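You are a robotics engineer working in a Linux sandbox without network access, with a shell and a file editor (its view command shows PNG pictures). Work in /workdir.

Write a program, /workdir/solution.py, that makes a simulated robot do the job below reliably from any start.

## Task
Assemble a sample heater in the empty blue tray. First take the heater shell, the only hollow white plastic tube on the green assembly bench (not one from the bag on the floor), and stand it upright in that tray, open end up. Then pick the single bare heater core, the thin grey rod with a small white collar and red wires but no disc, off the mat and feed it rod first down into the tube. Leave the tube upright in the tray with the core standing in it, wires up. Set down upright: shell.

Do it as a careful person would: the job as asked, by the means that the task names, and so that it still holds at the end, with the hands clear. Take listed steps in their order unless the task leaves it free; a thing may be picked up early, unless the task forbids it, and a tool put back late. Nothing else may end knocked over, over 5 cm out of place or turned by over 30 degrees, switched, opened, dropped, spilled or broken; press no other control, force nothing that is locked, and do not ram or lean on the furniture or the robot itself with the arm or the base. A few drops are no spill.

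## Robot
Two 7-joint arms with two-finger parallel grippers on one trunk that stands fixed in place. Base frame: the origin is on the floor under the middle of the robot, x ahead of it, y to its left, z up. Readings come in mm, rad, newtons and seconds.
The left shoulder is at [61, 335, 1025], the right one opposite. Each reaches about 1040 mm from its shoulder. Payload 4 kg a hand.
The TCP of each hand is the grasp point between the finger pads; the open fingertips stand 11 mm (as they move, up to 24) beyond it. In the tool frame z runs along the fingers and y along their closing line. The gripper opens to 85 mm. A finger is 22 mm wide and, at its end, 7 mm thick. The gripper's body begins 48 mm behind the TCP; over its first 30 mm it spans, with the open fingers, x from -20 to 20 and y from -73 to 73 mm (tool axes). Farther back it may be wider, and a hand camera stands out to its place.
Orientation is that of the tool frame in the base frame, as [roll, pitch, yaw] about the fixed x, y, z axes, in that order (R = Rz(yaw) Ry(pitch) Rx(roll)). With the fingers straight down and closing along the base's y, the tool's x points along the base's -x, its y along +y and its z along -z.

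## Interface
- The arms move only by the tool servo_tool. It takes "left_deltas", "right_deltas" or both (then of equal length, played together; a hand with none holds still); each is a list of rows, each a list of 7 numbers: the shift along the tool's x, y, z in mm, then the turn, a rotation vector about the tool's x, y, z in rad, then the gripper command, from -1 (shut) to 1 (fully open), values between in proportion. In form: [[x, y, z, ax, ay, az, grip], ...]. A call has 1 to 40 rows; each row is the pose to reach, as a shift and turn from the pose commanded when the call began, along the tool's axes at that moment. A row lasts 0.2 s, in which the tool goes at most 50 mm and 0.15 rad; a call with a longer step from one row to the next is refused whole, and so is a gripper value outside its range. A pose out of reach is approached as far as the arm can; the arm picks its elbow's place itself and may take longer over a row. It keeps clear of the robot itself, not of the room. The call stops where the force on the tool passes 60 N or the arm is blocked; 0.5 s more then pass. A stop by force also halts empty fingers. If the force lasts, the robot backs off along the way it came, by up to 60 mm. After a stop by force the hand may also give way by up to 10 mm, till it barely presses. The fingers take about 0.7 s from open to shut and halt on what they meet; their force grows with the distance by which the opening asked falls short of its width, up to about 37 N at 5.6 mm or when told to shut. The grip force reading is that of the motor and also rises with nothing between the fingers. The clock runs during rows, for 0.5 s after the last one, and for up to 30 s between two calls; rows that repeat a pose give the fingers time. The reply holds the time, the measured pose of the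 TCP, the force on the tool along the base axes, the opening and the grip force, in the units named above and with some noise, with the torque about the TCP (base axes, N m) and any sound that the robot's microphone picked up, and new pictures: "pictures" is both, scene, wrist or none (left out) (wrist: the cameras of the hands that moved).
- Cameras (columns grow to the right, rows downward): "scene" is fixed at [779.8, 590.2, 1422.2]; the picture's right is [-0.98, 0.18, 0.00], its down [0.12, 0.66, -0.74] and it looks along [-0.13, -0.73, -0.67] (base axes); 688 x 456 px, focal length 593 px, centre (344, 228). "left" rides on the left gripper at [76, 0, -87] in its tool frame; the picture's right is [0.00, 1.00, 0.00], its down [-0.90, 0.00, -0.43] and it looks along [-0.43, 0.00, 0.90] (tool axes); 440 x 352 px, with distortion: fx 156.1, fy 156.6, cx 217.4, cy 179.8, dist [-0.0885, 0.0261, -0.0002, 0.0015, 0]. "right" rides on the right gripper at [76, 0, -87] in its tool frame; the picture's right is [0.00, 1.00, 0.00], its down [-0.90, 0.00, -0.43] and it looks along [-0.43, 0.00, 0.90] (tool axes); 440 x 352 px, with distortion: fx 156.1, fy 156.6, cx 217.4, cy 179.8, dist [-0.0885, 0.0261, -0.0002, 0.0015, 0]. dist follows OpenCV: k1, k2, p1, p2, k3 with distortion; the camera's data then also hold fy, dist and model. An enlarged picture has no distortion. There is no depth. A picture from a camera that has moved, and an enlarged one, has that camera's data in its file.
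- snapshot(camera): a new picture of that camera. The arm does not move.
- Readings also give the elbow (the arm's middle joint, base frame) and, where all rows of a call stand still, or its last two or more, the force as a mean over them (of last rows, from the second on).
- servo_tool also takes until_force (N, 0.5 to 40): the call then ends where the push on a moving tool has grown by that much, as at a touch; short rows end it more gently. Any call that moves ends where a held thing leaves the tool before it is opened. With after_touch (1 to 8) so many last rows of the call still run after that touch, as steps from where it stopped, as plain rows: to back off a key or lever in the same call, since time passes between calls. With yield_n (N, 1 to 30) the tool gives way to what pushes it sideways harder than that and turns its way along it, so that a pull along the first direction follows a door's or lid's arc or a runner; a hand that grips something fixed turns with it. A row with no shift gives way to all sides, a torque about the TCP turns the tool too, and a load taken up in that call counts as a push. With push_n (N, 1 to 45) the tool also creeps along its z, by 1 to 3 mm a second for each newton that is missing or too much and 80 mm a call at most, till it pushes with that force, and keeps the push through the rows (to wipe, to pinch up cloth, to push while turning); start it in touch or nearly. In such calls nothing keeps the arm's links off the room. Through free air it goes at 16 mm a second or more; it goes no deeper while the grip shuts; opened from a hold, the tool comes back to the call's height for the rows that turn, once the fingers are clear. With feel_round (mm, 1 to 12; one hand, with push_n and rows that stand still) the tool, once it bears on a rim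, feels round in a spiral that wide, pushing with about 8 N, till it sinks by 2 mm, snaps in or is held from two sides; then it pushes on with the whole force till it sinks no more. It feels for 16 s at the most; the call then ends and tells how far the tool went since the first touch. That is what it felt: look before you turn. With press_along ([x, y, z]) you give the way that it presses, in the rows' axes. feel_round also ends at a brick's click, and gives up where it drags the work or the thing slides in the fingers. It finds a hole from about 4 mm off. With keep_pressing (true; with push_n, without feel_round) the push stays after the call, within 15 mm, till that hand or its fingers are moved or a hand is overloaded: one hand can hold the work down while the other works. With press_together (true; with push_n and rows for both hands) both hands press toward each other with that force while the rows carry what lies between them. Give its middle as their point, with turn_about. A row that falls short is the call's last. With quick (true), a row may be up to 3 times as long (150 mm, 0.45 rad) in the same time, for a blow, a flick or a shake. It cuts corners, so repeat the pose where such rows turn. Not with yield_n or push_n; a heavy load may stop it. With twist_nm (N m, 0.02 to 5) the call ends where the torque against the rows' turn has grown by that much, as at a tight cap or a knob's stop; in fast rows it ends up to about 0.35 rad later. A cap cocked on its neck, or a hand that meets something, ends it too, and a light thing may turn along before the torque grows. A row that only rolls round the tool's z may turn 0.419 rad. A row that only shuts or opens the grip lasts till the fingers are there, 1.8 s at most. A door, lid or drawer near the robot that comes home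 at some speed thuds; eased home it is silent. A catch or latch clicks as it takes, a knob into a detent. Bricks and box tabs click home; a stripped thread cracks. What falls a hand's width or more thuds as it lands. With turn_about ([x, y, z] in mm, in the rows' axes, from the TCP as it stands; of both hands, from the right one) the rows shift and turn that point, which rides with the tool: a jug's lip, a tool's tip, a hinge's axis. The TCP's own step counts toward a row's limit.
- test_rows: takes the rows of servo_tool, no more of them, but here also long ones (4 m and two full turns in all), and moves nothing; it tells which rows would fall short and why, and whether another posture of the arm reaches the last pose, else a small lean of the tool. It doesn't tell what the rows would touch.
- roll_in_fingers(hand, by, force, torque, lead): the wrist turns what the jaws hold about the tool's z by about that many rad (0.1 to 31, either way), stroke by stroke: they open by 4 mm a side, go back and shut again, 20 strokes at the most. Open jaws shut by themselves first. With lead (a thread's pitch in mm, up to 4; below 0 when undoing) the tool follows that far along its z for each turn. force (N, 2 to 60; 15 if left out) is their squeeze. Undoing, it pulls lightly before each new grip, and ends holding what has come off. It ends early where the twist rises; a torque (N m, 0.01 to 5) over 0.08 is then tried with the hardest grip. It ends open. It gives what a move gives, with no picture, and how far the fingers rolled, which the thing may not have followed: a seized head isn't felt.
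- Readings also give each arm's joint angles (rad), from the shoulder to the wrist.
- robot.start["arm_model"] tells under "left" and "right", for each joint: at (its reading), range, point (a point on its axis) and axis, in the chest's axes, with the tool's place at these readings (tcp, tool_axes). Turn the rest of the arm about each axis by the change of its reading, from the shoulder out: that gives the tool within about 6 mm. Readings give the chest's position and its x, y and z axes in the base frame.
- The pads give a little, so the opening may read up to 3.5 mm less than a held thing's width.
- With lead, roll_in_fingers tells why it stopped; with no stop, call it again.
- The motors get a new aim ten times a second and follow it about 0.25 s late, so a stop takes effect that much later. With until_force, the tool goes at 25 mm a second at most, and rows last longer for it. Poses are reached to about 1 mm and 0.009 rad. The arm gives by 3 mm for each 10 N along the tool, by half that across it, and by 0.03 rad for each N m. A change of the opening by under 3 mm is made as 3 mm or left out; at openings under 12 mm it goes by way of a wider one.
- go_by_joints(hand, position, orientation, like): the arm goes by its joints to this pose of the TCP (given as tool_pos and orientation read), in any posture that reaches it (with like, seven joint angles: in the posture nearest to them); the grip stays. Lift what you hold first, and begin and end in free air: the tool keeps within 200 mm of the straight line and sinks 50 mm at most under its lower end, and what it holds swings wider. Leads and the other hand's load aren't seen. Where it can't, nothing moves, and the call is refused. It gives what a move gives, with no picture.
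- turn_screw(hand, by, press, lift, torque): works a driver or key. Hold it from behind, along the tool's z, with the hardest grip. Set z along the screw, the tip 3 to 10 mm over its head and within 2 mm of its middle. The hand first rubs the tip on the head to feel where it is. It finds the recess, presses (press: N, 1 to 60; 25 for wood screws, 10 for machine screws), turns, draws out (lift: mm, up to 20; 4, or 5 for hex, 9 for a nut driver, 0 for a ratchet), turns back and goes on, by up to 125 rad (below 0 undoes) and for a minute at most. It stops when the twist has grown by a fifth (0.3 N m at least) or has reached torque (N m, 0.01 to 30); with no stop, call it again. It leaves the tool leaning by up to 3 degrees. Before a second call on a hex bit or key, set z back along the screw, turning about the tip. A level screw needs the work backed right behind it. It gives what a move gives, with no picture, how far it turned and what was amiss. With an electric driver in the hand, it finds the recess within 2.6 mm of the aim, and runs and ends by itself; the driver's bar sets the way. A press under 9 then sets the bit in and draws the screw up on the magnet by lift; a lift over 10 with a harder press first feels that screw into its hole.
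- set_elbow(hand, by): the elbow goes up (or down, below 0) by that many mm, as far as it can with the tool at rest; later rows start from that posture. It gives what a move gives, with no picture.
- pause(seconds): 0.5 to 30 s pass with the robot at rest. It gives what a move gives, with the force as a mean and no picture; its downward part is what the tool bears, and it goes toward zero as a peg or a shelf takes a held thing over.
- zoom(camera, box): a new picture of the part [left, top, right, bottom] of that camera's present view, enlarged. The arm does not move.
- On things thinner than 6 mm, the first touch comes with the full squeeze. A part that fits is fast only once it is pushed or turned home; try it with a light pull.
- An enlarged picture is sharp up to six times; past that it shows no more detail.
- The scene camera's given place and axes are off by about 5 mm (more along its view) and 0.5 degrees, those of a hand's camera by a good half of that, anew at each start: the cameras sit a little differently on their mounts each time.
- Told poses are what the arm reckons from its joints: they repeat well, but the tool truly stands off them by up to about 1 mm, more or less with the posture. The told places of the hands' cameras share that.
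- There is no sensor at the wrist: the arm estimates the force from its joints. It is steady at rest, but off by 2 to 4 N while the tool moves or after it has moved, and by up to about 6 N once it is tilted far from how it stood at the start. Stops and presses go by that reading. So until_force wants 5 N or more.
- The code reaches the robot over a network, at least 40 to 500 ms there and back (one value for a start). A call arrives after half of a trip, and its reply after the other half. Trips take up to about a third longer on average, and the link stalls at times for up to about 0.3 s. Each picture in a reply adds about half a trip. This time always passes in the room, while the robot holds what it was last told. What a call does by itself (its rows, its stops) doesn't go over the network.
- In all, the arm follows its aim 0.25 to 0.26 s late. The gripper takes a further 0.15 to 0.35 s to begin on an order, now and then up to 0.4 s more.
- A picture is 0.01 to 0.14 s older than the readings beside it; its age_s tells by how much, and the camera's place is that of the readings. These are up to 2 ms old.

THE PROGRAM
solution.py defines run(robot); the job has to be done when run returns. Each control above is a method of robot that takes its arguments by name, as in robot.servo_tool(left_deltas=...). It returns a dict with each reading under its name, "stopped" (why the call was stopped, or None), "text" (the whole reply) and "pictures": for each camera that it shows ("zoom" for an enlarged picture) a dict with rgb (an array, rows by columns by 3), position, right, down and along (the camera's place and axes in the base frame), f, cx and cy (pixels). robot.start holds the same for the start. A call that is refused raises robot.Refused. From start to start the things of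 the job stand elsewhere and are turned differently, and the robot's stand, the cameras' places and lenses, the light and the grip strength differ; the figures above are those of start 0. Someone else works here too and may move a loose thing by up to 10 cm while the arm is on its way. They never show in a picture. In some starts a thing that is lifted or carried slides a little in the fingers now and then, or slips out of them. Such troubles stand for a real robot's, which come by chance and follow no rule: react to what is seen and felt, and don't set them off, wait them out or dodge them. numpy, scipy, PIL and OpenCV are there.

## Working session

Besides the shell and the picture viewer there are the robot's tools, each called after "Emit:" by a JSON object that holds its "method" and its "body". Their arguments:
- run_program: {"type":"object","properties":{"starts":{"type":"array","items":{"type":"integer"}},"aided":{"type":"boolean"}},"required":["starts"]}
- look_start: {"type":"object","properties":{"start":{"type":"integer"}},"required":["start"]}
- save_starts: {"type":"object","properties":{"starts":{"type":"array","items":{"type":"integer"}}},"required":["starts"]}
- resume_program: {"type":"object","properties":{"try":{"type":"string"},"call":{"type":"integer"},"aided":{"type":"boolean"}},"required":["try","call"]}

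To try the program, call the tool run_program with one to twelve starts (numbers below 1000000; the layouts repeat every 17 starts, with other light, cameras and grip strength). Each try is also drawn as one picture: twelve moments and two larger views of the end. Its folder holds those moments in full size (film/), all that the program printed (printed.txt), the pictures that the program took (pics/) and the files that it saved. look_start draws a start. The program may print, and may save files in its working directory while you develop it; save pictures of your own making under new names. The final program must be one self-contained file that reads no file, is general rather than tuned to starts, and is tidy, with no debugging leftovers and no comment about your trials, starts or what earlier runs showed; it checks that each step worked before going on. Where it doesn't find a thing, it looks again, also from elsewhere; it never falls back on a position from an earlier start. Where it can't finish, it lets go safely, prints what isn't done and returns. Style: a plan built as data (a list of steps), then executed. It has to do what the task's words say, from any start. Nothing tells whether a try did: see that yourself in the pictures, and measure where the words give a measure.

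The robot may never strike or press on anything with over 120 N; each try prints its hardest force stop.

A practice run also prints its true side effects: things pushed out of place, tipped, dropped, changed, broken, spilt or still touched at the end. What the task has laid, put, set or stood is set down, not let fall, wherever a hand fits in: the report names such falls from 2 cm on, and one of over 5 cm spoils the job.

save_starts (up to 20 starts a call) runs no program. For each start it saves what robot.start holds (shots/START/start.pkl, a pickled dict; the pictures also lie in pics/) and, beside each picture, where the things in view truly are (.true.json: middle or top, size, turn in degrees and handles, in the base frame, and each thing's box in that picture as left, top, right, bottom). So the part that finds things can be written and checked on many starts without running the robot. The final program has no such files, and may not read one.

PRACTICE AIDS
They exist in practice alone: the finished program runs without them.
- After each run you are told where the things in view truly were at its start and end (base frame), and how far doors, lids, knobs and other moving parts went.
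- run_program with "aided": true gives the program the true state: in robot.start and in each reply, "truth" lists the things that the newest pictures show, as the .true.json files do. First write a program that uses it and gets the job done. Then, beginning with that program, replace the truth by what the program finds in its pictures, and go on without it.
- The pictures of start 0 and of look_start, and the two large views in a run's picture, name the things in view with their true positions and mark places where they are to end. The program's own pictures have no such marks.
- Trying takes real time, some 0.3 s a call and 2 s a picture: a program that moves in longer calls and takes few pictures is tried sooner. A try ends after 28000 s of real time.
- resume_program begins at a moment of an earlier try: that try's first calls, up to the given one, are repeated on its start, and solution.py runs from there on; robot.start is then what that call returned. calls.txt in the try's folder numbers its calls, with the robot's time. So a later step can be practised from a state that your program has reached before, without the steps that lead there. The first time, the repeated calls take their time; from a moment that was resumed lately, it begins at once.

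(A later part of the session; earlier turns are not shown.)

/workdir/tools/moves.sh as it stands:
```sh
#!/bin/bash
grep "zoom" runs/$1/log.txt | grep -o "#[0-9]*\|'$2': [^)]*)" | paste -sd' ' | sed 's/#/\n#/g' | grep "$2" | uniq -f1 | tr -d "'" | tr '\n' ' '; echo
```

```bash
cd /workdir && ls && cat build.sh && wc -l src/main.py && sed -n 1,330p src/main.py
```

```text
build.sh
pics
runs
shots
solution.py
src
start0
tools
#!/bin/bash
cd /workdir
if [ "$1" = final ]; then cp src/main.py solution.py; else cat src/main.py src/hooks.py "$@" > solution.py; fi
python3 -c "import solution" && echo built
989 src/main.py
"""Stand the heater shell in the empty blue tray and feed the bare heater core into it.

The right hand does the work; the left one lends its camera for a view from the side.
Lengths are in mm, angles in rad, places in the base frame. The job is the list PLAN at the end.
"""
from dataclasses import dataclass
from itertools import product
from typing import Callable, NamedTuple, Optional

import cv2
import numpy as np
from scipy.spatial.transform import Rotation

UP = np.array([0., 0., 1.])

MAT_Z, TRAY_FLOOR_Z = 750., 753.
WORK_MIDDLE, WORK_HALF = np.array([820., -90., MAT_Z]), 300.
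SHELL_RADIUS, SHELL_LENGTH = 10.25, 50.

SHOULDER = np.array([60., 335., 1025.])
WRIST_TO_TCP, REACH, MAX_ROLL = 310., 722., 3.
FINGER_CORNER = np.array([-11., 0., 24.3])
TRAVEL_Z, SWING_Z = 860., 930.
POSTURES = {"left": [-.4, .3, -.3, 1.9, .6, .6, -1.], "right": [0., .4, -.3, 1.9, .2, .2, .2]}

CLOSE = 20.
ROUNDS = 8


class Setback(Exception):
    """A step did not work out."""


# ---------------------------------------------------------------- geometry

def unit(v):
    return v / (np.linalg.norm(v, axis=-1, keepdims=True) + 1e-9)


def level(angle):
    """The level unit vector(s) with that bearing."""
    return np.stack([np.cos(angle), np.sin(angle), np.zeros_like(angle)], -1)


def bearing(v):
    return np.arctan2(v[1], v[0])


def wrap(angle):
    return (angle + np.pi) % (2 * np.pi) - np.pi


def apart(a, b):
    """Distance as seen from above."""
    return np.linalg.norm((a - b)[..., :2], axis=-1)


def at_height(point, z):
    return np.array([point[0], point[1], z])


def span(half, step):
    count = round(half / step)
    return np.arange(-count, count + 1) * step


def grid(*axes):
    return np.stack(np.meshgrid(*axes, indexing="ij"), -1).reshape(-1, len(axes))


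class Pose(NamedTuple):
    """A tool pose with level jaws: the fingers lean from straight down toward the azimuth."""
    position: np.ndarray
    azimuth: float
    lean: float

    @property
    def frame(self):
        ahead, c, s = level(self.azimuth), np.cos(self.lean), np.sin(self.lean)
        x, z = ahead * c + UP * s, ahead * s - UP * c
        return np.column_stack([x, np.cross(z, x), z])

    @property
    def wrist(self):
        return self.position - WRIST_TO_TCP * self.frame[:, 2]

    def shifted(self, shift):
        return self._replace(position=self.position + shift)

    def is_like(self, other):
        turn = np.hypot(wrap(self.azimuth - other.azimuth), self.lean - other.lean)
        return turn < .3 and apart(self.position, other.position) < 20

    def backed_off(self):
        return self.shifted(20 * UP - 60 * self.frame[:, 2])


def pose_with(tool_point, target, azimuth, lean):
    """The pose that brings a point given in the tool frame to the target."""
    pose = Pose(target, azimuth, lean)
    return pose.shifted(-pose.frame @ tool_point)


def hand_outline(opening):
    """Points on the fingers, the gripper's body and its camera, in the tool frame."""
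    def slab(xs, ys, zs):
        return grid(*(np.linspace(a, b, int((b - a) / 12) + 2) for a, b in (xs, ys, zs)))
    inner = opening / 2
    finger = np.concatenate([slab((-11, 11), (inner, inner + 8), (0, 23)),
                             slab((-12, 12), (inner, inner + 22), (-25, -10)),
                             slab((-20, 20), (0, inner + 35), (-78, -40))])
    return np.concatenate([finger, finger * [1, -1, 1], slab((-55, -40), (-17, 17), (-120, -85)),
                           slab((76, 100), (-40, 40), (-130, -90)), slab((-46, 46), (-46, 46), (-140, -130))])


class Box(NamedTuple):
    """A blue thing with a rectangular top: the tray or the lidded tub."""
    half: tuple
    top: float
    centre: Optional[np.ndarray] = None
    yaw: float = 0.

    def inset(self, points):
        """How far the points lie inside the outline; negative outside."""
        local = (points - self.centre) @ level(self.yaw + np.array([0, np.pi / 2])).T
        return (np.array(self.half) - np.abs(local)).min(-1)


class Part(NamedTuple):
    """The shell's middle or the core's collar, and the direction of the end that must go down."""
    point: np.ndarray
    axis: np.ndarray

    @property
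    def on_end(self):
        return abs(self.axis[2]) > .7

    @property
    def upright(self):
        return self.axis[2] < -.7


TRAY, TUB = Box((142.5, 107.5), 786.), Box((49., 49.), 803.)


# ---------------------------------------------------------------- pictures

class View:
    """An undistorted picture that can be read at places in the room."""

    def __init__(self, picture, eye_shift):
        self.rgb = picture["rgb"].astype(np.float32)
        self.eye = np.asarray(picture["position"], float) + eye_shift
        self.axes = np.column_stack([picture[k] for k in ("right", "down", "along")])
        self.focal, self.middle = picture["f"], np.array([picture["cx"], picture["cy"]]) - .5
        self.layers = {}

    def project(self, points):
        local = (points - self.eye) @ self.axes
        return self.middle + self.focal * local[..., :2] / np.maximum(local[..., 2:], 1.)

    def shows(self, points):
        pixels = self.project(points)
        return np.all((pixels >= 1) & (pixels <= np.array(self.rgb.shape[1::-1]) - 2), -1)

    def scale(self, point):
        """Pixels to the mm at that place."""
        return self.focal / max((point - self.eye) @ self.axes[:, 2], 50.)

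    def blur_for(self, point, slack):
        """The blur, in pixels, that forgives a miss of `slack` mm at that place."""
        return round(max(.6, slack * self.scale(point)), 1)

    def blurred(self, blur):
        if blur not in self.layers:
            self.layers[blur] = cv2.GaussianBlur(self.rgb, (0, 0), blur)
        return self.layers[blur]

    def edges(self, blur, faint):
        """Edge directions as double angles, near full length where contrast passes `faint`."""
        if (blur, faint) not in self.layers:
            gain = np.hypot(blur, 1.) * .31
            gx, gy = (cv2.Sobel(self.blurred(blur), -1, i, 1 - i) * gain for i in (1, 0))
            xx, yy, xy = (gx * gx).sum(-1), (gy * gy).sum(-1), (gx * gy).sum(-1)
            self.layers[blur, faint] = np.dstack([yy - xx, -2 * xy]) / (xx + yy + faint ** 2)[..., None]
        return self.layers[blur, faint]

    @staticmethod
    def sample(layer, pixels):
        flat = pixels.reshape(-1, 2).astype(np.float32)
        rows = np.pad(flat, ((0, -len(flat) % 1024), (0, 0))).reshape(-1, 1024, 2)
        values = cv2.remap(layer, rows, None, cv2.INTER_LINEAR).reshape(-1, layer.shape[2])
        return values[:len(flat)].reshape(*pixels.shape[:-1], -1)

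    def colours(self, points, blur=.6):
        return self.sample(self.blurred(blur), self.project(points))

    def edge_match(self, points, tangents, blur, faint):
        """From -1 to 1: whether an edge runs along each tangent at each point."""
        pixels = self.project(points)
        run = unit(self.project(points + .1 * tangents) - pixels)
        edge = self.sample(self.edges(blur, faint), pixels)
        return edge[..., 0] * (run[..., 0] ** 2 - run[..., 1] ** 2) + edge[..., 1] * 2 * run[..., 0] * run[..., 1]


def in_batches(match, trials):
    return np.concatenate([match(trials[i:i + 4000]) for i in range(0, len(trials), 4000)])


def best_fit(match, guess, *steps):
    """The best match on a grid of steps round the guess, and its score."""
    trials = guess + grid(*steps)
    scores = in_batches(match, trials)
    best = trials[scores.argmax()]
    near = np.all(np.abs(trials - best) <= [4.1 * np.ptp(s) / max(len(s) - 1, 1) for s in steps], 1)
    weights = near * np.exp((scores - scores.max()) / .005)
    return weights @ trials / weights.sum(), scores.max()


def soft(value, half_at):
    return value / (np.abs(value) + half_at)


def blend(marks):
    """One score out of several marks; the weakest counts most."""
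    return .5 * marks.mean(0) + .5 * marks.min(0)


def fit_pads(view, position, frame, opening):
    """Where a hand camera truly sits, from where it sees its own pads: (shift of the eye, score)."""
    sides = grid([0., 5.], np.linspace(-14, 17, 8), [0.], [1.])
    ends = grid(np.linspace(.8, 4.2, 4), [-16., 19.], [1.], [0.])
    y, z, run_y, run_z = np.concatenate([sides, ends]).T
    y = opening / 2 + 1.5 + y
    points = np.concatenate([np.column_stack([np.full_like(y, 11), s * y, z]) for s in (-1, 1)])
    tangents = np.tile(np.column_stack([0 * y, run_y, run_z]), (2, 1))
    points, tangents = position + points @ frame.T, tangents @ frame.T
    sight = unit(position - view.eye)
    axes = np.stack([frame[:, 1], np.cross(sight, frame[:, 1]), sight])

    def match(slack, faint):
        blur = view.blur_for(position, slack)
        return lambda shifts: view.edge_match(points - (shifts @ axes)[:, None], tangents, blur, faint).mean(1)

    shift, _ = best_fit(match(.5, 30), np.zeros(3), span(9, .6), span(9, .6), span(9, 1.5))
    shift, score = best_fit(match(.25, 60), shift, span(1.2, .12), span(1.2, .12), span(3, .3))
    return shift @ axes, score


def fit_box(views, box, middle, half):
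    """Find a blue rectangle of the box's size, blue inside as well: (box, score)."""
    def outline(trials, inset):
        a, b = np.array(box.half) - inset
        run = np.linspace(-.8, .8, 10)
        local = np.concatenate([grid(run * a, [-b, b]), grid([-a, a], run * b)])
        along, across = level(trials[:, 2:]), level(trials[:, 2:] + np.pi / 2)
        centres = np.insert(trials[:, None, :2], 2, box.top, axis=2)
        return (centres + local[:, :1] * along + local[:, 1:] * across,
                np.where(np.arange(40)[:, None] < 20, along, across))

    def contrast(view, trials, margin):
        rings = [outline(trials, inset)[0] for inset in (margin, -margin, .6 * box.half[1])]
        inner, outer, floor = (np.clip(12 * (c[..., 2] - c[..., 1]) / (c[..., 2] + 40) - .7, 0, 1)
                               for c in map(view.colours, rings))
        return ((inner - outer) * view.shows(rings[1])).mean(1) * (.75 + .25 * floor.mean(1))

    def rough(trials):
        return np.mean([contrast(view, trials, 22) for view in views], 0)

    def fine(trials):
        rims = sum(view.edge_match(*outline(trials, inset), 1., 25).mean(1) for view in views for inset in (0, 11))
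        return rims + sum(contrast(view, trials, 6) for view in views)

    place, score = best_fit(rough, at_height(middle, 0), span(half, 20), span(half, 20), np.arange(0, np.pi, .157))
    place, _ = best_fit(fine, place, span(36, 3), span(36, 3), span(.24, .03))
    return box._replace(centre=at_height(place, box.top), yaw=place[2]), score


def shell_match(view, centres, axes, slack, faint):
    """How well a tube's outline shows: its near end and, unless seen end on, its far end and both sides."""
    sight = view.eye - centres
    axes = axes * np.where((sight * axes).sum(-1, keepdims=True) < 0, -1, 1)
    sides_show = np.interp(np.linalg.norm(np.cross(axes, sight), axis=-1), [15, 30], [0, 1])
    side = unit(np.cross(axes, sight))[:, None]
    front, axes = np.cross(side, axes[:, None]), axes[:, None]
    ring, run = np.arange(16) * np.pi / 8, np.linspace(-21, 21, 8)
    angle = np.concatenate([ring, np.linspace(-1.2, 1.2, 7), np.full(8, 1.52), np.full(8, -1.52)])[:, None]
    height = np.concatenate([np.full(16, SHELL_LENGTH / 2), np.full(7, -SHELL_LENGTH / 2), run, run])[:, None]
    radius = SHELL_RADIUS - np.pad(.8 * (np.cos(ring) > .1), (0, 23))[:, None]
    points = centres[:, None] + radius * (np.cos(angle) * front + np.sin(angle) * side) + height * axes
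    tangents = np.where(np.arange(39)[:, None] < 23, np.cos(angle) * side - np.sin(angle) * front, axes)
    match = view.edge_match(points, tangents, view.blur_for(centres.mean(0), slack), faint)
    pieces = [piece.mean(1) for piece in np.split(match, [16, 23, 31], 1)]
    return sides_show * (.7 * match.mean(1) + .3 * np.min(pieces, 0)) + (1 - sides_show) * .9 * pieces[0]


def hole_contrast(view, end, outward):
    """How clearly an end of the shell shows as an even face with a small hole, as the closed end does."""
    side = unit(np.cross(outward, view.eye - end))
    turn = np.arange(16)[:, None] * np.pi / 8
    ring = np.cos(turn) * side + np.sin(turn) * np.cross(side, outward)
    middles = end + grid(span(1.5, .3), span(1.5, .3)) @ np.stack([side, outward])
    face = view.colours(middles[:, None] + np.concatenate([3.5 * ring, 5 * ring]))
    spot = np.linalg.norm(view.colours(middles) - face.mean(1), axis=-1)
    return np.max(spot / (np.linalg.norm(face.std(1), axis=-1) + 2))


def fit_standing_shell(view, floor, half):
    """Find the shell on one of its ends within `half` of a place on the floor: (part, score)."""
    def match(slack, faint):
        return lambda centres: shell_match(view, centres, np.tile(UP, (len(centres), 1)), slack, faint)

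    centre, score = best_fit(match(.8, 25), floor + UP * SHELL_LENGTH / 2, span(half, 1.5), span(half, 1.5), [0.])
    centre, _ = best_fit(match(.35, 70), centre, span(2.5, .25), span(2.5, .25), [0.])
    closed = hole_contrast(view, centre + UP * SHELL_LENGTH / 2, UP) > 10
    return Part(centre, UP if closed else -UP), score


def fit_lying_shell(view, floor, half):
    """Find the shell on its side within `half` of a place on the floor: (part, score)."""
    def match(slack, faint):
        return lambda trials: shell_match(view, trials[:, :3], level(trials[:, 3]), slack, faint)

    place = np.append(floor + UP * SHELL_RADIUS, 0)
    place, _ = best_fit(match(2., 25), place, span(half, 4), span(half, 4), [0.], np.arange(0, np.pi, .2))
    place, score = best_fit(match(.8, 25), place, span(6, 1), span(6, 1), [0.], span(.2, .025))
    centre, axis = place[:3], level(place[3])
    facing = axis * np.sign(axis @ (view.eye - centre))
    closed = hole_contrast(view, centre + facing * SHELL_LENGTH / 2, facing) > 2.8
    return Part(centre, facing if closed else -facing), score
```

```bash
cd /workdir && sed -n 330,660p src/main.py
```

```text
    return Part(centre, facing if closed else -facing), score


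def fit_shells(view, floor, half):
    """The best standing and the best lying shell: [(part, score)], best first."""
    standing, lying = fit_standing_shell(view, floor, half), fit_lying_shell(view, floor, half)
    return [standing, lying] if standing[1] > lying[1] - .05 else [lying, standing]


def core_marks(view, collars, axes, slack):
    """Marks from 0 to 1 for: a rod, a wire, the wire being red, a white collar, no disc."""
    blur = view.blur_for(collars.mean(0), slack)
    gap = 1.5 + 1.6 * blur / view.scale(collars.mean(0))
    side = unit(np.cross(axes, view.eye - collars))[:, None]

    def colours(along, across):
        local = grid(along, across)
        return view.colours(collars[:, None] + local[:, :1] * axes[:, None] + local[:, 1:] * side, blur)

    def line(along):
        middle = colours(along, [0.])
        a, b = middle - colours(along, [-gap]), middle - colours(along, [gap])
        contrast = 2 * (a * b).sum(-1) / ((a * a).sum(-1) + (b * b).sum(-1) + 600)
        unblurred = middle + .4 * (a + b)
        redness = np.minimum(unblurred[..., 0] - unblurred[..., 1], 25 - (a + b)[..., 1])
        return contrast.clip(0).mean(1), redness

    rod, rod_redness = line(np.linspace(7, 43, 10))
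    wire, wire_redness = line(np.linspace(-7, -25, 7))
    red = soft(wire_redness - np.median(rod_redness, 1, keepdims=True).clip(5), 10).mean(1)
    white = colours([-2., 2.], [-2., 2.]).min(-1)
    collar = soft(white - colours([-8., 8.], [-2.6, 2.6]).min(-1), 15).min(1)
    beside = colours(span(12, 1.), [-6.7, 6.7]).min(-1).reshape(len(collars), -1, 2).min(2)
    ground = np.median(beside, 1)
    bare = 1 - 1.5 * (beside.max(1) - ground) / np.maximum(white.mean(1) - ground, 5)
    return np.stack([rod, wire, red, collar, bare]).clip(0)


def fit_lying_cores(view, floor, half):
    """Try the core's shape at the small white spots within `half`: [(part, score)], best first."""
    def match(slack):
        return lambda trials: blend(core_marks(view, trials[:, :3], level(trials[:, 3]), slack))

    offsets = span(half + 15, 1.5)
    points = floor + grid(offsets, offsets, [3.])
    white = view.colours(points).min(-1).reshape(len(offsets), -1)
    spot = cv2.GaussianBlur(white, (0, 0), 1.3) - cv2.medianBlur(white.astype(np.uint8), 15)
    peaks = np.flatnonzero((spot == cv2.dilate(spot, np.ones((7, 7)))).ravel() & view.shows(points))
    peaks = peaks[np.argsort(-spot.ravel()[peaks])[:int(half / 4) + 5]]
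    fits = [best_fit(match(.9), np.append(points[i], 0), span(1.5, 1.5), span(1.5, 1.5), [0.], span(np.pi, .06))
            for i in peaks]
    fits = [best_fit(match(.5), place, span(2.4, .4), span(2.4, .4), [0.], span(.09, .015))
            for place, _ in sorted(fits, key=lambda fit: -fit[1])[:4]]
    return [(Part(place[:3], level(place[3])), score) for place, score in sorted(fits, key=lambda fit: -fit[1])]


def fit_upright_core(view, guess, across, rod_shows):
    """Find a core that points down near the guess, shifted and tilted along `across`: (part, score)."""
    def parts(trials):
        axes = unit(guess.axis + trials[..., 1:2] * across)
        return Part(guess.point + trials[..., :1] * across + trials[..., 2:] * axes, axes)

    def match(slack):
        return lambda trials: blend(core_marks(view, *parts(trials), slack)[0 if rod_shows else 1:3])

    shift, tilt, slide = (14, .7, 16) if rod_shows else (9, .3, 8)
    place, _ = best_fit(match(.7), np.zeros(3), span(shift, .8), span(tilt, .025), span(slide, 4))
    place, score = best_fit(match(.4), place, span(1.2, .15), span(.04, .005), span(3, 1.5))
    return parts(place), score


def tiles(middle, half):
    """A square area in parts small enough for a sharp picture each, from the middle outward."""
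    count = int(np.ceil(half / 110))
    offsets = grid(*2 * [np.linspace(-1, 1, 2 * count + 1)[1::2] * half], [0.])
    return [(middle + offset, half / count) for offset in sorted(offsets, key=np.linalg.norm)]


def free_mat(view):
    """Places with nothing but green mat round them."""
    places = WORK_MIDDLE + grid(span(200, 20), span(200, 20), [0.])
    red, green, blue = np.moveaxis(view.colours(places[:, None] + grid(span(50, 10), span(50, 10), [0.])), -1, 0)
    return places[((green > red + 6) & (green > blue - 12)).mean(1) > .95]


# ---------------------------------------------------------------- the robot

class Arm:
    """One arm, its gripper and the camera on it."""

    def __init__(self, robot, side):
        self.robot, self.side = robot, side
        self.shoulder = SHOULDER * [1, 1 if side == "left" else -1, 1]
        self.read(robot.start)
        self.opening = self.width
        self.lens = robot.start["pictures"][side]
        self.eye = self.frame.T @ (np.asarray(self.lens["position"]) - self.position)
        self.eye_axes = self.frame.T @ np.column_stack([self.lens[k] for k in ("right", "down", "along")])
        self.eye_error = np.zeros(3)

    def read(self, reply):
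        self.position = np.array(reply[f"{self.side}_tool_pos"], float)
        self.frame = Rotation.from_euler("xyz", reply[f"{self.side}_orientation"]).as_matrix()
        self.width = reply[f"{self.side}_gripper_width"]
        self.last_joint = reply[f"{self.side}_joint angles"][6]
        self.stopped = reply.get("stopped")

    @property
    def pose(self):
        return Pose(self.position, bearing(self.frame[:, 1]) + np.pi / 2, np.arctan2(self.frame[2, 0], -self.frame[2, 2]))

    def heading(self, point):
        return bearing(point - self.shoulder)

    def roll(self, pose):
        """The pose's azimuth, counted from the way that the arm points."""
        return wrap(pose.azimuth - self.heading(pose.position))

    def stretch(self, pose):
        return np.linalg.norm(pose.wrist - self.shoulder)

    def reaches(self, pose):
        return self.stretch(pose) <= REACH and abs(self.roll(pose)) <= MAX_ROLL

    def is_at(self, pose):
        turn = Rotation.from_matrix(self.frame.T @ pose.frame).magnitude()
        return np.linalg.norm(self.position - pose.position) < 2.5 and turn < .04

    def path(self, goal, step):
        """Poses from here to the goal that keep the wrist in reach and its roll off the joint's end."""
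        start = self.pose
        first, last = (self.heading(p.position) + self.roll(p) for p in (start, goal))
        if abs(self.roll(start)) > 2.5 and self.roll(start) * self.last_joint < -3:
            first += np.copysign(2 * np.pi, self.last_joint)
        turn = np.hypot(last - first, goal.lean - start.lean)
        count = int(max((np.linalg.norm(goal.position - start.position) + 100 * turn) / step, turn / .12)) + 1
        limit = max(REACH - 20, self.stretch(start), self.stretch(goal))
        for share in np.arange(1, count + 1) / count:
            pose = Pose(start.position + share * (goal.position - start.position),
                        first + share * (last - first), start.lean + share * (goal.lean - start.lean))
            out = pose.wrist - self.shoulder
            excess = np.hypot(*out[:2]) - np.sqrt(max(limit ** 2 - out[2] ** 2, 0))
            yield pose.shifted(-max(excess, 0) * level(bearing(out)))

    def servo(self, rows, **options):
        grip = float(np.clip(self.opening / 42.5 - 1, -1, 1))
        deltas = [[*map(float, row), grip] for row in rows]
        self.read(self.robot.servo_tool(**{f"{self.side}_deltas": deltas}, **options))

    def move_toward(self, goal, step, **options):
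        rows = [[*self.frame.T @ (pose.position - self.position),
                 *Rotation.from_matrix(self.frame.T @ pose.frame).as_rotvec()] for pose in self.path(goal, step)]
        self.servo(rows[:40], **options)

    def move(self, goal, step=30, **options):
        """Go to the pose; False if the arm's joints don't let it get there."""
        for _ in range(3):
            self.move_toward(goal, step, **options)
            if self.is_at(goal):
                return True
            if self.stopped:
                raise Setback(f"the {self.side} arm stopped: {self.stopped}")
        return False

    def rise(self, z):
        if self.position[2] < z - 10:
            self.move_toward(self.pose._replace(position=at_height(self.position, z)), 20)

    def swing(self, goal, **options):
        """Go to a pose high over the bench by the joints; False if there is no such way."""
        self.rise(SWING_Z)
        try:
            self.read(self.robot.go_by_joints(hand=self.side, position=goal.position.tolist(), **options,
                                              orientation=Rotation.from_matrix(goal.frame).as_euler("xyz").tolist()))
        except self.robot.Refused:
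            return False
        return True

    def go(self, goal, step=30):
        """Go to a pose in free air, by way of another posture if need be."""
        if self.move(goal, step):
            return
        above = at_height(goal.position, max(goal.position[2], SWING_Z)) - 40 * level(self.heading(goal.position))
        if not (self.swing(goal._replace(position=above)) and self.move(goal, step)):
            raise Setback(f"the {self.side} arm fell short")

    def unwind(self, goal):
        """Go to the pose in the posture that leaves the wrist the most room to roll."""
        if not self.swing(goal, like=POSTURES[self.side]):
            self.go(goal)
            self.swing(goal, like=POSTURES[self.side])

    def grip(self, opening):
        self.opening = opening
        self.servo([np.zeros(6)])

    def look(self, point, radius):
        """An enlarged picture that shows about `radius` round the point."""
        local = (self.frame.T @ (point - self.position) - self.eye) @ self.eye_axes
        depth = max(local[2], 30.)
        slope = local[:2] / depth
        bend = np.polyval([self.lens["dist"][1], self.lens["dist"][0], 1], slope @ slope)
        middle = np.array([self.lens["cx"], self.lens["cy"]]) + self.lens["f"] * bend * slope
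        size = np.array(self.lens["rgb"].shape[1::-1], float)
        half = size * np.clip(self.lens["f"] * radius / depth / size[1], 1 / 12, 1 / 2)
        middle = np.clip(middle, half, size - half)
        reply = self.robot.zoom(camera=self.side, box=[*map(float, middle - half), *map(float, middle + half)])
        return View(reply["pictures"]["zoom"], self.frame @ self.eye_error)

    def calibrate(self):
        view = self.look(self.position, 42)
        shift, score = fit_pads(view, self.position, self.frame, self.width)
        if score > .45:
            self.eye_error += self.frame.T @ shift


# ---------------------------------------------------------------- the job

@dataclass(frozen=True)
class Kind:
    """How a kind of part is recognised and gripped."""
    name: str
    fit: Callable         # (view, floor, half) -> [(part, score)], best first
    sure: float           # the score that a close look must pass
    opening: float        # of the jaws on their way to it
    squeeze: float        # the opening asked for, to hold it
    widths: tuple         # between which the jaws halt on a good grip
    least_width: float    # under which the jaws are empty
    carry_height: float   # of its point over the floor


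SHELL = Kind("shell", fit_shells, sure=.55, opening=50, squeeze=18, widths=(19, 24), least_width=19, carry_height=77)
CORE = Kind("core", fit_lying_cores, sure=.67, opening=26, squeeze=0, widths=(4, 9), least_width=.6, carry_height=103)

LOOKOUT = Pose(np.array([570., -150., 950.]), .17, .7)
LEFT_LOOKOUT = Pose(np.array([540., 360., 1000.]), -.9, .85)


class Grasp(NamedTuple):
    pose: Pose
    opening: float
    usable: bool          # whether the hand can bring the part upright from it


class Held(NamedTuple):
    kind: Kind
    part: Part            # in the tool frame
    origin: np.ndarray    # the place on the floor that it was taken from
    grasp: Grasp
    height: float         # of the part's point over the floor, and
    lean: float           # of the fingers, for putting it aside


class Job:
    """What is known about the bench, and the actions that the plan is made of."""

    def __init__(self, robot):
        self.right, self.left = Arm(robot, "right"), Arm(robot, "left")
        self.tray = self.tub = self.held = None
        self.parts = {}
        self.shell_set_down = False
        self.free_places = np.zeros((0, 3))
        self.failed_grasps = []

    # ------------------------------------------------------------ what holds

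    def shell_stands_in_tray(self):
        shell = self.parts.get(SHELL)
        return (self.shell_set_down and shell.upright and self.tray.inset(shell.point) > 40
                and apart(shell.point, self.right.shoulder) < 900)

    def core_stands_in_shell(self):
        return self.shell_stands_in_tray() and CORE in self.parts and self.parts[CORE].upright

    def floor(self, point):
        return at_height(point, TRAY_FLOOR_Z if self.tray.inset(point) > 0 else MAT_Z)

    def intrusion(self, pose, opening, kind):
        """How deep the hand would be in the tray's wall, the tub, the bench or, for the core, the shell."""
        points = pose.position + hand_outline(opening) @ pose.frame.T
        z = points[:, 2]
        inset = self.tray.inset(points)
        wall = np.interp(z, [TRAY_FLOOR_Z, TRAY.top], [30, 18])
        depths = [MAT_Z - z, np.minimum(TRAY.top + 4 - z, np.minimum(inset + 6, wall - inset))]
        if self.tub:
            depths.append(np.minimum(TUB.top + 4 - z, self.tub.inset(points) + 6))
        if kind is CORE and SHELL in self.parts:
            middle = self.parts[SHELL].point
            depths.append(2 * np.minimum(middle[2] + 30 - z, 28 - apart(points, middle)))
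        return max(np.max(depths), 0)

    # ------------------------------------------------------------ looking

    def lookouts(self, kind=None):
        """Bring the right hand to one place after another; gives the area to search from each."""
        known = [self.parts[kind].point] if kind in self.parts else []
        known += [self.tray.centre] if self.tray else []
        around = list(WORK_MIDDLE + grid([-90, 90], [-160, 160], [0.]))
        self.travel(LOOKOUT)
        yield WORK_MIDDLE, WORK_HALF
        for place, turn in [*product(known, (-.6, .6)), *product(around, (0.,))]:
            azimuth = self.right.heading(place) + turn
            pose = Pose(at_height(place - 150 * level(azimuth), 900), azimuth, .8)
            if self.right.reaches(pose):
                self.travel(pose)
                yield place, 160

    def see_tray(self, middle, half):
        views = [arm.look(middle, half + 170) for arm in (self.left, self.right)]
        tray, score = fit_box(views, TRAY, middle, half)
        if score > .42:
            self.tray = tray
        return score > .42

    def see(self, kind, middle, half):
        """Look for a part within `half` of a place, at last closely, and note it; None if it doesn't show."""
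        for place, size in tiles(middle, half):
            floor = self.floor(place)
            for part, score in kind.fit(self.right.look(floor + 10 * UP, size + 45), floor, size):
                if size > CLOSE and score > .6 * kind.sure and self.see(kind, part.point, CLOSE):
                    return self.parts[kind]
                if size <= CLOSE and score > kind.sure:
                    self.parts[kind] = part
                    return part
        return None

    def see_again(self, kind):
        place = self.parts[kind].point
        return self.see(kind, place, CLOSE) or self.see(kind, place, 110)

    def see_core_in_shell(self, arm):
```

```bash
cd /workdir && sed -n 660,1000p src/main.py
```

```text
    def see_core_in_shell(self, arm):
        """Whether the shell stands and a red wire rises out of its mouth; notes the core if so."""
        middle = self.parts[SHELL].point
        view = arm.look(middle + 15 * UP, 55)
        shell, shell_score = fit_standing_shell(view, self.floor(middle), CLOSE)
        across = unit(np.cross(UP, view.eye - middle))
        guess = Part(shell.point + (SHELL_LENGTH / 2 - 3) * UP, -UP)
        core, core_score = fit_upright_core(view, guess, across, rod_shows=False)
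        if min(shell_score, core_score) < .45:
            return False
        self.parts[CORE] = core
        return True

    # ------------------------------------------------------------ handling

    def travel(self, goal):
        """Move the empty right hand, staying above the things on the bench."""
        arm = self.right
        if arm.is_at(goal):
            return
        if apart(arm.position, goal.position) > 30 or abs(wrap(arm.pose.azimuth - goal.azimuth)) > .3:
            arm.rise(TRAVEL_Z)
            arm.go(goal._replace(position=at_height(goal.position, max(goal.position[2], TRAVEL_Z))))
        if not arm.is_at(goal):
            arm.go(goal)

    def carry(self, goal, step=30):
        self.right.go(goal, step)
        if self.right.width < self.held.kind.least_width:
            raise Setback(f"the {self.held.kind.name} slipped out of the fingers")

    def grasps(self, kind, part):
        """All ways to take the part, each with what speaks against it."""
        floor = self.floor(part.point)
        if part.on_end:
            for turn, lean, narrower, higher in product(span(1.5, .25), (.9, .7, 1.05, .5), (0, 14), (0, 10, 18)):
                azimuth = self.right.heading(floor) + turn
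                pose = pose_with(FINGER_CORNER, floor + (19.5 + higher) * UP + 4.5 * level(azimuth), azimuth, lean)
                drawback = abs(turn) + 3 * abs(lean - .9) + (narrower + higher) / 10
                yield Grasp(pose, kind.opening - narrower, part.upright), drawback
            return
        corner = floor + (UP * 1.5 - 4 * part.axis if kind is SHELL else UP * .2)
        for end, skew, lean in product((0, np.pi), span(.8, .2), (.96, .85, .75, 1.05, .6, .45, .3)):
            pose = pose_with(FINGER_CORNER, corner, bearing(part.axis) + end + skew, lean)
            usable = end == 0 and skew == 0 and lean > .7
            drawback = 6 * (not usable) + 5 * abs(skew) + 3 * abs(lean - .96)
            yield Grasp(pose, kind.opening + 25 * abs(skew), usable), drawback

    def choose_grasp(self, kind, part):
        def cost(grasp, drawback):
            depth = max(self.intrusion(pose, grasp.opening, kind) for pose in (grasp.pose, grasp.pose.backed_off()))
            failures = sum(grasp.pose.is_like(pose) for pose in self.failed_grasps)
            return drawback + 1.5 * depth + .5 * failures ** 2

        options = [(cost(grasp, drawback), grasp) for grasp, drawback in self.grasps(kind, part)
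                   if self.right.reaches(grasp.pose)]
        least, grasp = min(options, key=lambda option: option[0], default=(np.inf, None))
        if least > 30:
            raise Setback(f"the hand can't get at the {kind.name}")
        return grasp

    def line_up(self, kind):
        """Bring the open jaws just over the part, looking again at each stage in case it has moved."""
        arm = self.right
        for _ in range(5):
            expected = self.parts[kind]
            grasp = self.choose_grasp(kind, expected)
            arm.opening = grasp.opening
            self.travel(grasp.pose.backed_off())
            part = self.see_again(kind)
            if not part:
                self.failed_grasps.append(grasp.pose)
                self.find(kind)
                continue
            if apart(part.point, expected.point) > 12 or part.axis @ expected.axis < .97:
                continue
            grasp = self.choose_grasp(kind, part)
            arm.opening = grasp.opening
            if arm.move(grasp.pose.shifted(25 * UP), 20) and self.still_there(kind, arm):
                return grasp
            self.failed_grasps.append(grasp.pose)
            arm.move(grasp.pose.backed_off(), 20)
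        raise Setback(f"the hand could not line up with the {kind.name}")

    def still_there(self, kind, arm):
        """Whether the part shows where it was last seen."""
        part = self.parts[kind]
        floor = self.floor(part.point)
        view = arm.look(part.point, 50)
        if kind is CORE:
            fits = fit_lying_cores(view, floor, 8)[:1]
        else:
            fits = [(fit_standing_shell if part.on_end else fit_lying_shell)(view, floor, 8)]
        return any(score > .6 * kind.sure and apart(seen.point, part.point) < 4.5 for seen, score in fits)

    def take(self, kind):
        arm = self.right
        grasp = self.line_up(kind)
        part = self.parts[kind]
        self.failed_grasps.append(grasp.pose)
        if not arm.move(grasp.pose, 4, until_force=12):
            raise Setback(f"the hand fell short of the {kind.name}")
        arm.grip(kind.squeeze)
        if not kind.widths[0] <= arm.width <= kind.widths[1]:
            arm.grip(grasp.opening)
            raise Setback(f"the fingers missed the {kind.name}")
        self.failed_grasps.pop()
        between_pads = np.array([1, 0, 1])
        in_hand = Part(arm.frame.T @ (part.point - arm.position) * between_pads,
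                       unit(arm.frame.T @ part.axis * between_pads))
        floor = self.floor(part.point)
        height, lean = part.point[2] - floor[2], grasp.pose.lean
        lifted = grasp.pose.shifted((kind.carry_height - height) * UP)
        if part.on_end and not part.upright:
            height, lean = 19., lean - np.pi / 2
        self.held = Held(kind, in_hand, floor, grasp, height, lean)
        self.carry(lifted, 20)

    def upright_pose(self, target):
        """The pose in which the held part stands upright with its point at the target."""
        point, axis = self.held.part
        lean = np.arctan2(-axis[0], axis[2])
        roll = 0 if lean > 0 else np.copysign(MAX_ROLL, self.right.roll(self.held.grasp.pose))
        return pose_with(point, target, self.right.heading(target) + roll, lean)

    def release(self):
        arm, opening = self.right, self.held.grasp.opening
        arm.grip(min(arm.width + 14, opening))
        self.held = None
        arm.grip(opening)
        arm.move(arm.pose.backed_off(), 15)

    def set_down(self, pose):
        """Lower the held part until it is felt to rest near that pose, then let it go."""
        arm = self.right
        self.carry(pose.shifted(22 * UP), 20)
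        for _ in range(2):
            arm.move_toward(pose.shifted(-12 * UP), 2, until_force=6)
            if arm.position[2] < pose.position[2] + 4:
                break
        if arm.position[2] > pose.position[2] + 18:
            raise Setback(f"the {self.held.kind.name} did not come down")
        self.release()

    def put_aside(self):
        """Put the held part on free mat, turned so that it is easy to take again."""
        arm = self.right
        kind, in_hand, origin, grasp, height, lean = self.held
        others = [part.point for other, part in self.parts.items() if other is not kind]

        def cost(place, pose):
            axis = pose.frame @ in_hand.axis
            awkward = abs(wrap(bearing(axis) - arm.heading(place))) if abs(axis[2]) < .7 else 0
            return max(awkward, 1.) + apart(place, origin) / 2000

        options = []
        for place, turn in product([origin, *self.free_places], span(2.2, .1)):
            pose = pose_with(in_hand.point, place + height * UP, arm.heading(place) + turn, lean)
            if arm.reaches(pose) and all(apart(place, other) > 80 for other in others):
                options.append((cost(place, pose), place, pose))
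        clear = (option[1:] for option in sorted(options, key=lambda option: option[0])
                 if not self.intrusion(option[2], grasp.opening, kind))
        place, pose = next(clear, (origin, grasp.pose))
        self.carry(pose.shifted((kind.carry_height - height) * UP))
        self.parts[kind] = Part(place + height * UP, pose.frame @ in_hand.axis)
        self.set_down(pose)

    def aim_core(self):
        """Bring the rod upright over the shell's mouth, as both hand cameras see it."""
        for distance, turn in ((170, 0), (150, .15), (190, -.15), (160, -.3), (180, .3)):
            expected = self.parts[SHELL].point
            pose = self.upright_pose(expected + 100 * UP)
            self.carry(pose)
            shell = self.see_again(SHELL)
            if shell and apart(shell.point, expected) > 15:
                self.see_tray(self.tray.centre, 120)
            if not shell or not self.shell_stands_in_tray():
                raise Setback("the shell no longer stands in the tray")
            if apart(shell.point, expected) > 15:
                continue
            sideways = pose.azimuth + np.pi / 2 + turn
            self.left.go(Pose(shell.point + 85 * UP - distance * level(sideways), sideways, .96))
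            for _ in range(4):
                self.carry(self.upright_pose(shell.point + 90 * UP), 15)
                miss = self.measure_core(shell)
                if miss is None:
                    break
                if miss < 2:
                    return
        raise Setback("the rod could not be aimed at the shell")

    def measure_core(self, shell):
        """See from the side how the core sits in the fingers; gives how far it is off the shell's axis."""
        arm = self.right
        view = self.left.look(shell.point + 62 * UP, 82)
        seen, score = fit_standing_shell(view, self.floor(shell.point), 20)
        if score < .45:
            return None
        view.eye += shell.point - seen.point
        self.left.eye_error += self.left.frame.T @ (shell.point - seen.point)
        point, axis = self.held.part
        guess = Part(arm.position + arm.frame @ point, arm.frame @ axis)
        core, score = fit_upright_core(view, guess, level(arm.pose.azimuth), rod_shows=True)
        if score < .5:
            return None
        self.held = self.held._replace(part=Part(arm.frame.T @ (core.point - arm.position), arm.frame.T @ core.axis))
        return max(apart(core.point + along * core.axis, shell.point) for along in (0, 45))

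    # ------------------------------------------------------------ the plan's actions

    def get_ready(self):
        self.left.unwind(LEFT_LOOKOUT)
        self.right.unwind(LOOKOUT)
        self.right.grip(50)
        self.right.calibrate()

    def survey(self):
        view = self.right.look(WORK_MIDDLE, WORK_HALF)
        self.free_places = free_mat(view)
        tub, score = fit_box([view], TUB, WORK_MIDDLE, WORK_HALF)
        self.tub = tub if score > .6 else None
        if not any(self.see_tray(*area) for area in self.lookouts()):
            raise Setback("the empty tray is not to be seen")

    def find(self, kind):
        for area in self.lookouts(kind):
            in_shell = kind is CORE and self.shell_stands_in_tray() and self.see_core_in_shell(self.right)
            if in_shell or self.see(kind, *area):
                return
        raise Setback(f"the {kind.name} is not to be seen")

    def pick(self, kind):
        if kind is SHELL:
            self.shell_set_down = False
        for _ in range(5):
            self.take(kind)
            if self.held.grasp.usable:
                return
            self.put_aside()
        raise Setback(f"the {kind.name} could not be turned to suit the hand")

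    def stand_shell(self):
        def target():
            place = self.floor(self.tray.centre) + UP * SHELL_LENGTH / 2
            excess = np.clip(apart(place, self.right.shoulder) - 860, 0, 60)
            return place - excess * level(self.right.heading(place))

        for _ in range(4):
            place = target()
            self.carry(self.upright_pose(place + 44 * UP))
            if not self.see_tray(self.tray.centre, 120):
                raise Setback("the tray is not to be seen")
            if apart(place, target()) < 15:
                break
        self.set_down(self.upright_pose(place))
        self.shell_set_down = True
        if not (self.see(SHELL, place, CLOSE) and self.shell_stands_in_tray()):
            raise Setback("the shell does not stand in the tray")

    def feed_core(self):
        self.aim_core()
        shell = self.parts[SHELL]
        mouth = shell.point + UP * SHELL_LENGTH / 2
        pose = self.upright_pose(mouth)
        tips = pose.position + (FINGER_CORNER + grid(np.arange(23.), [0.], [0.])) @ pose.frame.T
        over_rim = tips[apart(tips, mouth) < SHELL_RADIUS + 2.5, 2]
        lowest = pose.shifted(UP * (mouth[2] + 2 - over_rim.min(initial=mouth[2])))
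        if not (self.right.move(lowest, 5, until_force=10) and self.still_there(SHELL, self.left)):
            raise Setback("the rod did not go into the shell")
        self.release()
        if not self.see_core_in_shell(self.left):
            raise Setback("the core does not show in the shell")

    def step_back(self):
        self.left.go(LEFT_LOOKOUT)
        self.travel(LOOKOUT)
        self.see_tray(self.tray.centre, 120)
        shell = self.see_again(SHELL)
        if not (shell and self.shell_stands_in_tray() and self.see_core_in_shell(self.right)):
            raise Setback("the heater does not stand in the tray")

    def let_go(self):
        """After a setback: put down what the hand still holds and draw it back."""
        arm = self.right
        if self.held and arm.width >= self.held.kind.least_width:
            arm.rise(max(TRAVEL_Z, arm.position[2] + 50))
            self.put_aside()
        self.held = None
        arm.move_toward(arm.pose.backed_off(), 15)


class Step(NamedTuple):
    aim: str
    action: Callable
    arguments: tuple = ()
    unless: Optional[Callable] = None


PLAN = [
    Step("bring both hands to where they see the bench", Job.get_ready),
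    Step("find the empty blue tray", Job.survey),
    Step("find the shell", Job.find, (SHELL,)),
    Step("pick the shell up", Job.pick, (SHELL,), unless=Job.shell_stands_in_tray),
    Step("stand the shell upright in the tray", Job.stand_shell, unless=Job.shell_stands_in_tray),
    Step("find the bare core", Job.find, (CORE,)),
    Step("pick the core up", Job.pick, (CORE,), unless=Job.core_stands_in_shell),
    Step("feed the core into the shell", Job.feed_core, unless=Job.core_stands_in_shell),
    Step("take the hands clear and check the heater", Job.step_back),
]


def run(robot):
    """Work through the plan; after a setback, start it anew and skip what already holds."""
    job = Job(robot)
    for _ in range(ROUNDS):
        for index, step in enumerate(PLAN):
            try:
                if not (step.unless and step.unless(job)):
                    step.action(job, *step.arguments)
            except (Setback, robot.Refused) as trouble:
                print(f"Could not {step.aim}: {trouble}.")
                break
        else:
            print("Done: the shell stands in the tray with the core in it.")
            return
        try:
            job.let_go()
        except (Setback, robot.Refused) as trouble:
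            print(f"While letting go: {trouble}.")
    print("Not done: " + "; ".join(step.aim for step in PLAN[index:]) + ".")
```

```bash
cd /workdir && ls runs | tail -15 && cat src/hooks.py && cat tools/mkmishap.py && tools/moves.sh 018_start15 shell | tail -12; tools/moves.sh 018_start15 " tray" | tail -6
```

```text
016_start6
016_start7
017_start10
017_start11
017_start3
017_start4
017_start8
017_start9
018_start11
018_start12
018_start13
018_start14
018_start15
018_start8
019_start14


# ======== development hooks ========
import time as _time
np.set_printoptions(precision=2, suppress=True, linewidth=250)
_state = dict(n=0, clock=0., truth={})
def _log(*a):
    with open('log.txt', 'a') as f: print('%6.1f #%d' % (_state['clock'], _state['n']), *a, file=f)
def _fmt(x):
    if isinstance(x, View): return 'view'
    if isinstance(x, Part): return 'P(%s %s)' % (x.point.round(1), x.axis.round(2))
    if isinstance(x, Pose): return 'pose(%s %.0f %.0f)' % (x.position.round(1), np.degrees(x.azimuth), np.degrees(x.lean))
    if isinstance(x, Box): return 'box(%s %.0f)' % (None if x.centre is None else x.centre.round(), np.degrees(x.yaw))
    if isinstance(x, Kind): return x.name
    if isinstance(x, Arm): return x.side
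    if isinstance(x, Job): return ''
    if isinstance(x, (tuple, list)): return '(' + ' '.join(map(_fmt, x)) + ')'
    if isinstance(x, (float, np.floating)): return '%.2f' % x
    if isinstance(x, np.ndarray) and x.size > 4: return 'arr%s' % (x.shape,)
    return str(x)
def _wrap(f, name, before=False):
    def g(*a, **k):
        if before: _log('>', name, _fmt(a))
        t = _time.process_time(); r = f(*a, **k)
        if not before: _log('   ', name, _fmt(a), '->', _fmt(r), 'cpu %.1f' % (_time.process_time() - t))
        return r
    return g
for _n in ('fit_pads', 'fit_box', 'fit_standing_shell', 'fit_lying_shell', 'fit_lying_cores', 'fit_upright_core', 'free_mat', 'hole_contrast'):
    globals()[_n] = _wrap(globals()[_n], _n)
for _k, _f in ((SHELL, fit_shells), (CORE, fit_lying_cores)): object.__setattr__(_k, 'fit', _f)
for _n in ('choose_grasp', 'measure_core', 'still_there'): setattr(Job, _n, _wrap(getattr(Job, _n), _n))
for _n in ('take', 'put_aside', 'set_down', 'release', 'let_go', 'aim_core'): setattr(Job, _n, _wrap(getattr(Job, _n), _n, True))
PLAN = [s._replace(action=_wrap(s.action, s.aim.upper(), True)) for s in PLAN]
class _Spy:
    def __init__(self, robot): self.r = robot; self.start = robot.start; self.Refused = robot.Refused
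    def __getattr__(self, name):
        def call(**k):
            try: r = getattr(self.r, name)(**k)
            except self.r.Refused as e: _log('REFUSED', name, e); raise
            _state['n'] += 1; _state['clock'] = r.get('clock', _state['clock'])
            side = k.get('hand') or ('left' if 'left_deltas' in k else 'right')
            if side + '_tool_pos' in r:
                odd = [x for x in r['text'].split('\n') if 'reach' in x or 'sound' in x or 'hear' in x]
                _log(' ', name[:5], side, len(k.get(side + '_deltas', ())), r[side + '_tool_pos'], 'F', r[side + '_force'], 'w', r[side + '_gripper_width'], 'q', np.array(r[side + '_joint angles']), r['stopped'] or '', odd or '')
            elif name == 'zoom':
                T = {t['name'][-5:]: (t['centre'], t['yaw'], t.get('tilt')) for t in r.get('truth', ()) if t.get('centre', [9999])[0] < 1130 and t['name'] in ('plastic shell', 'wired heater core', 'spare tray')}
                _state['truth'].update(T); _log('  zoom', k['camera'], 'x%.1f' % (440 / (k['box'][2] - k['box'][0])), T or '')
            return r
        return call
_run = run
def run(robot):
    _run(_Spy(robot))
"""python3 tools/mkmishap.py start:scenario ... -> src/mishap.py (practice only)"""
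import sys, pickle, glob
table = {}
for a in sys.argv[1:]:
    s, name = a.split(':')
    st = pickle.load(open(f'shots/{s}/start.pkl', 'rb'))
    table[tuple(round(v) for v in st['left_tool_pos'] + st['right_tool_pos'])] = name
open('src/mishap.py', 'w').write('\n\n_TABLE = %r\n' % table + open('src/mishap_body.py').read())
#4 shell: ([909.0, -126.0, 775.0], -146.0, 0)  #27 shell: ([774.0, 52.0, 764.0], 160.0, 90)  #38 shell: ([780.0, 54.0, 764.0], 161.0, 90)  #53 shell: ([781.0, 55.0, 764.0], 161.0, 90)  #59 shell: ([781.0, 56.0, 764.0], 162.0, 90)  #70 shell: ([776.0, 36.0, 764.0], 158.0, 90)  #92 shell: ([779.0, 36.0, 764.0], 158.0, 90)  #99 shell: ([780.0, 36.0, 764.0], 158.0, 90)  #147 shell: ([780.0, 36.0, 764.0], 158.0, 90) 
#4  tray: ([670.0, 87.0, 768.0], -89.0, 0)  #38  tray: ([676.0, 87.0, 768.0], -88.0, 0)  #53  tray: ([676.0, 88.0, 768.0], -88.0, 0)  #59  tray: ([676.0, 89.0, 768.0], -87.0, 0)  #70  tray: ([674.0, 76.0, 768.0], -92.0, 0)  #92  tray: ([676.0, 76.0, 768.0], -91.0, 0)  #99  tray: ([677.0, 76.0, 768.0], -91.0, 0)  #147  tray: ([677.0, 76.0, 768.0], -91.0, 0) 
```

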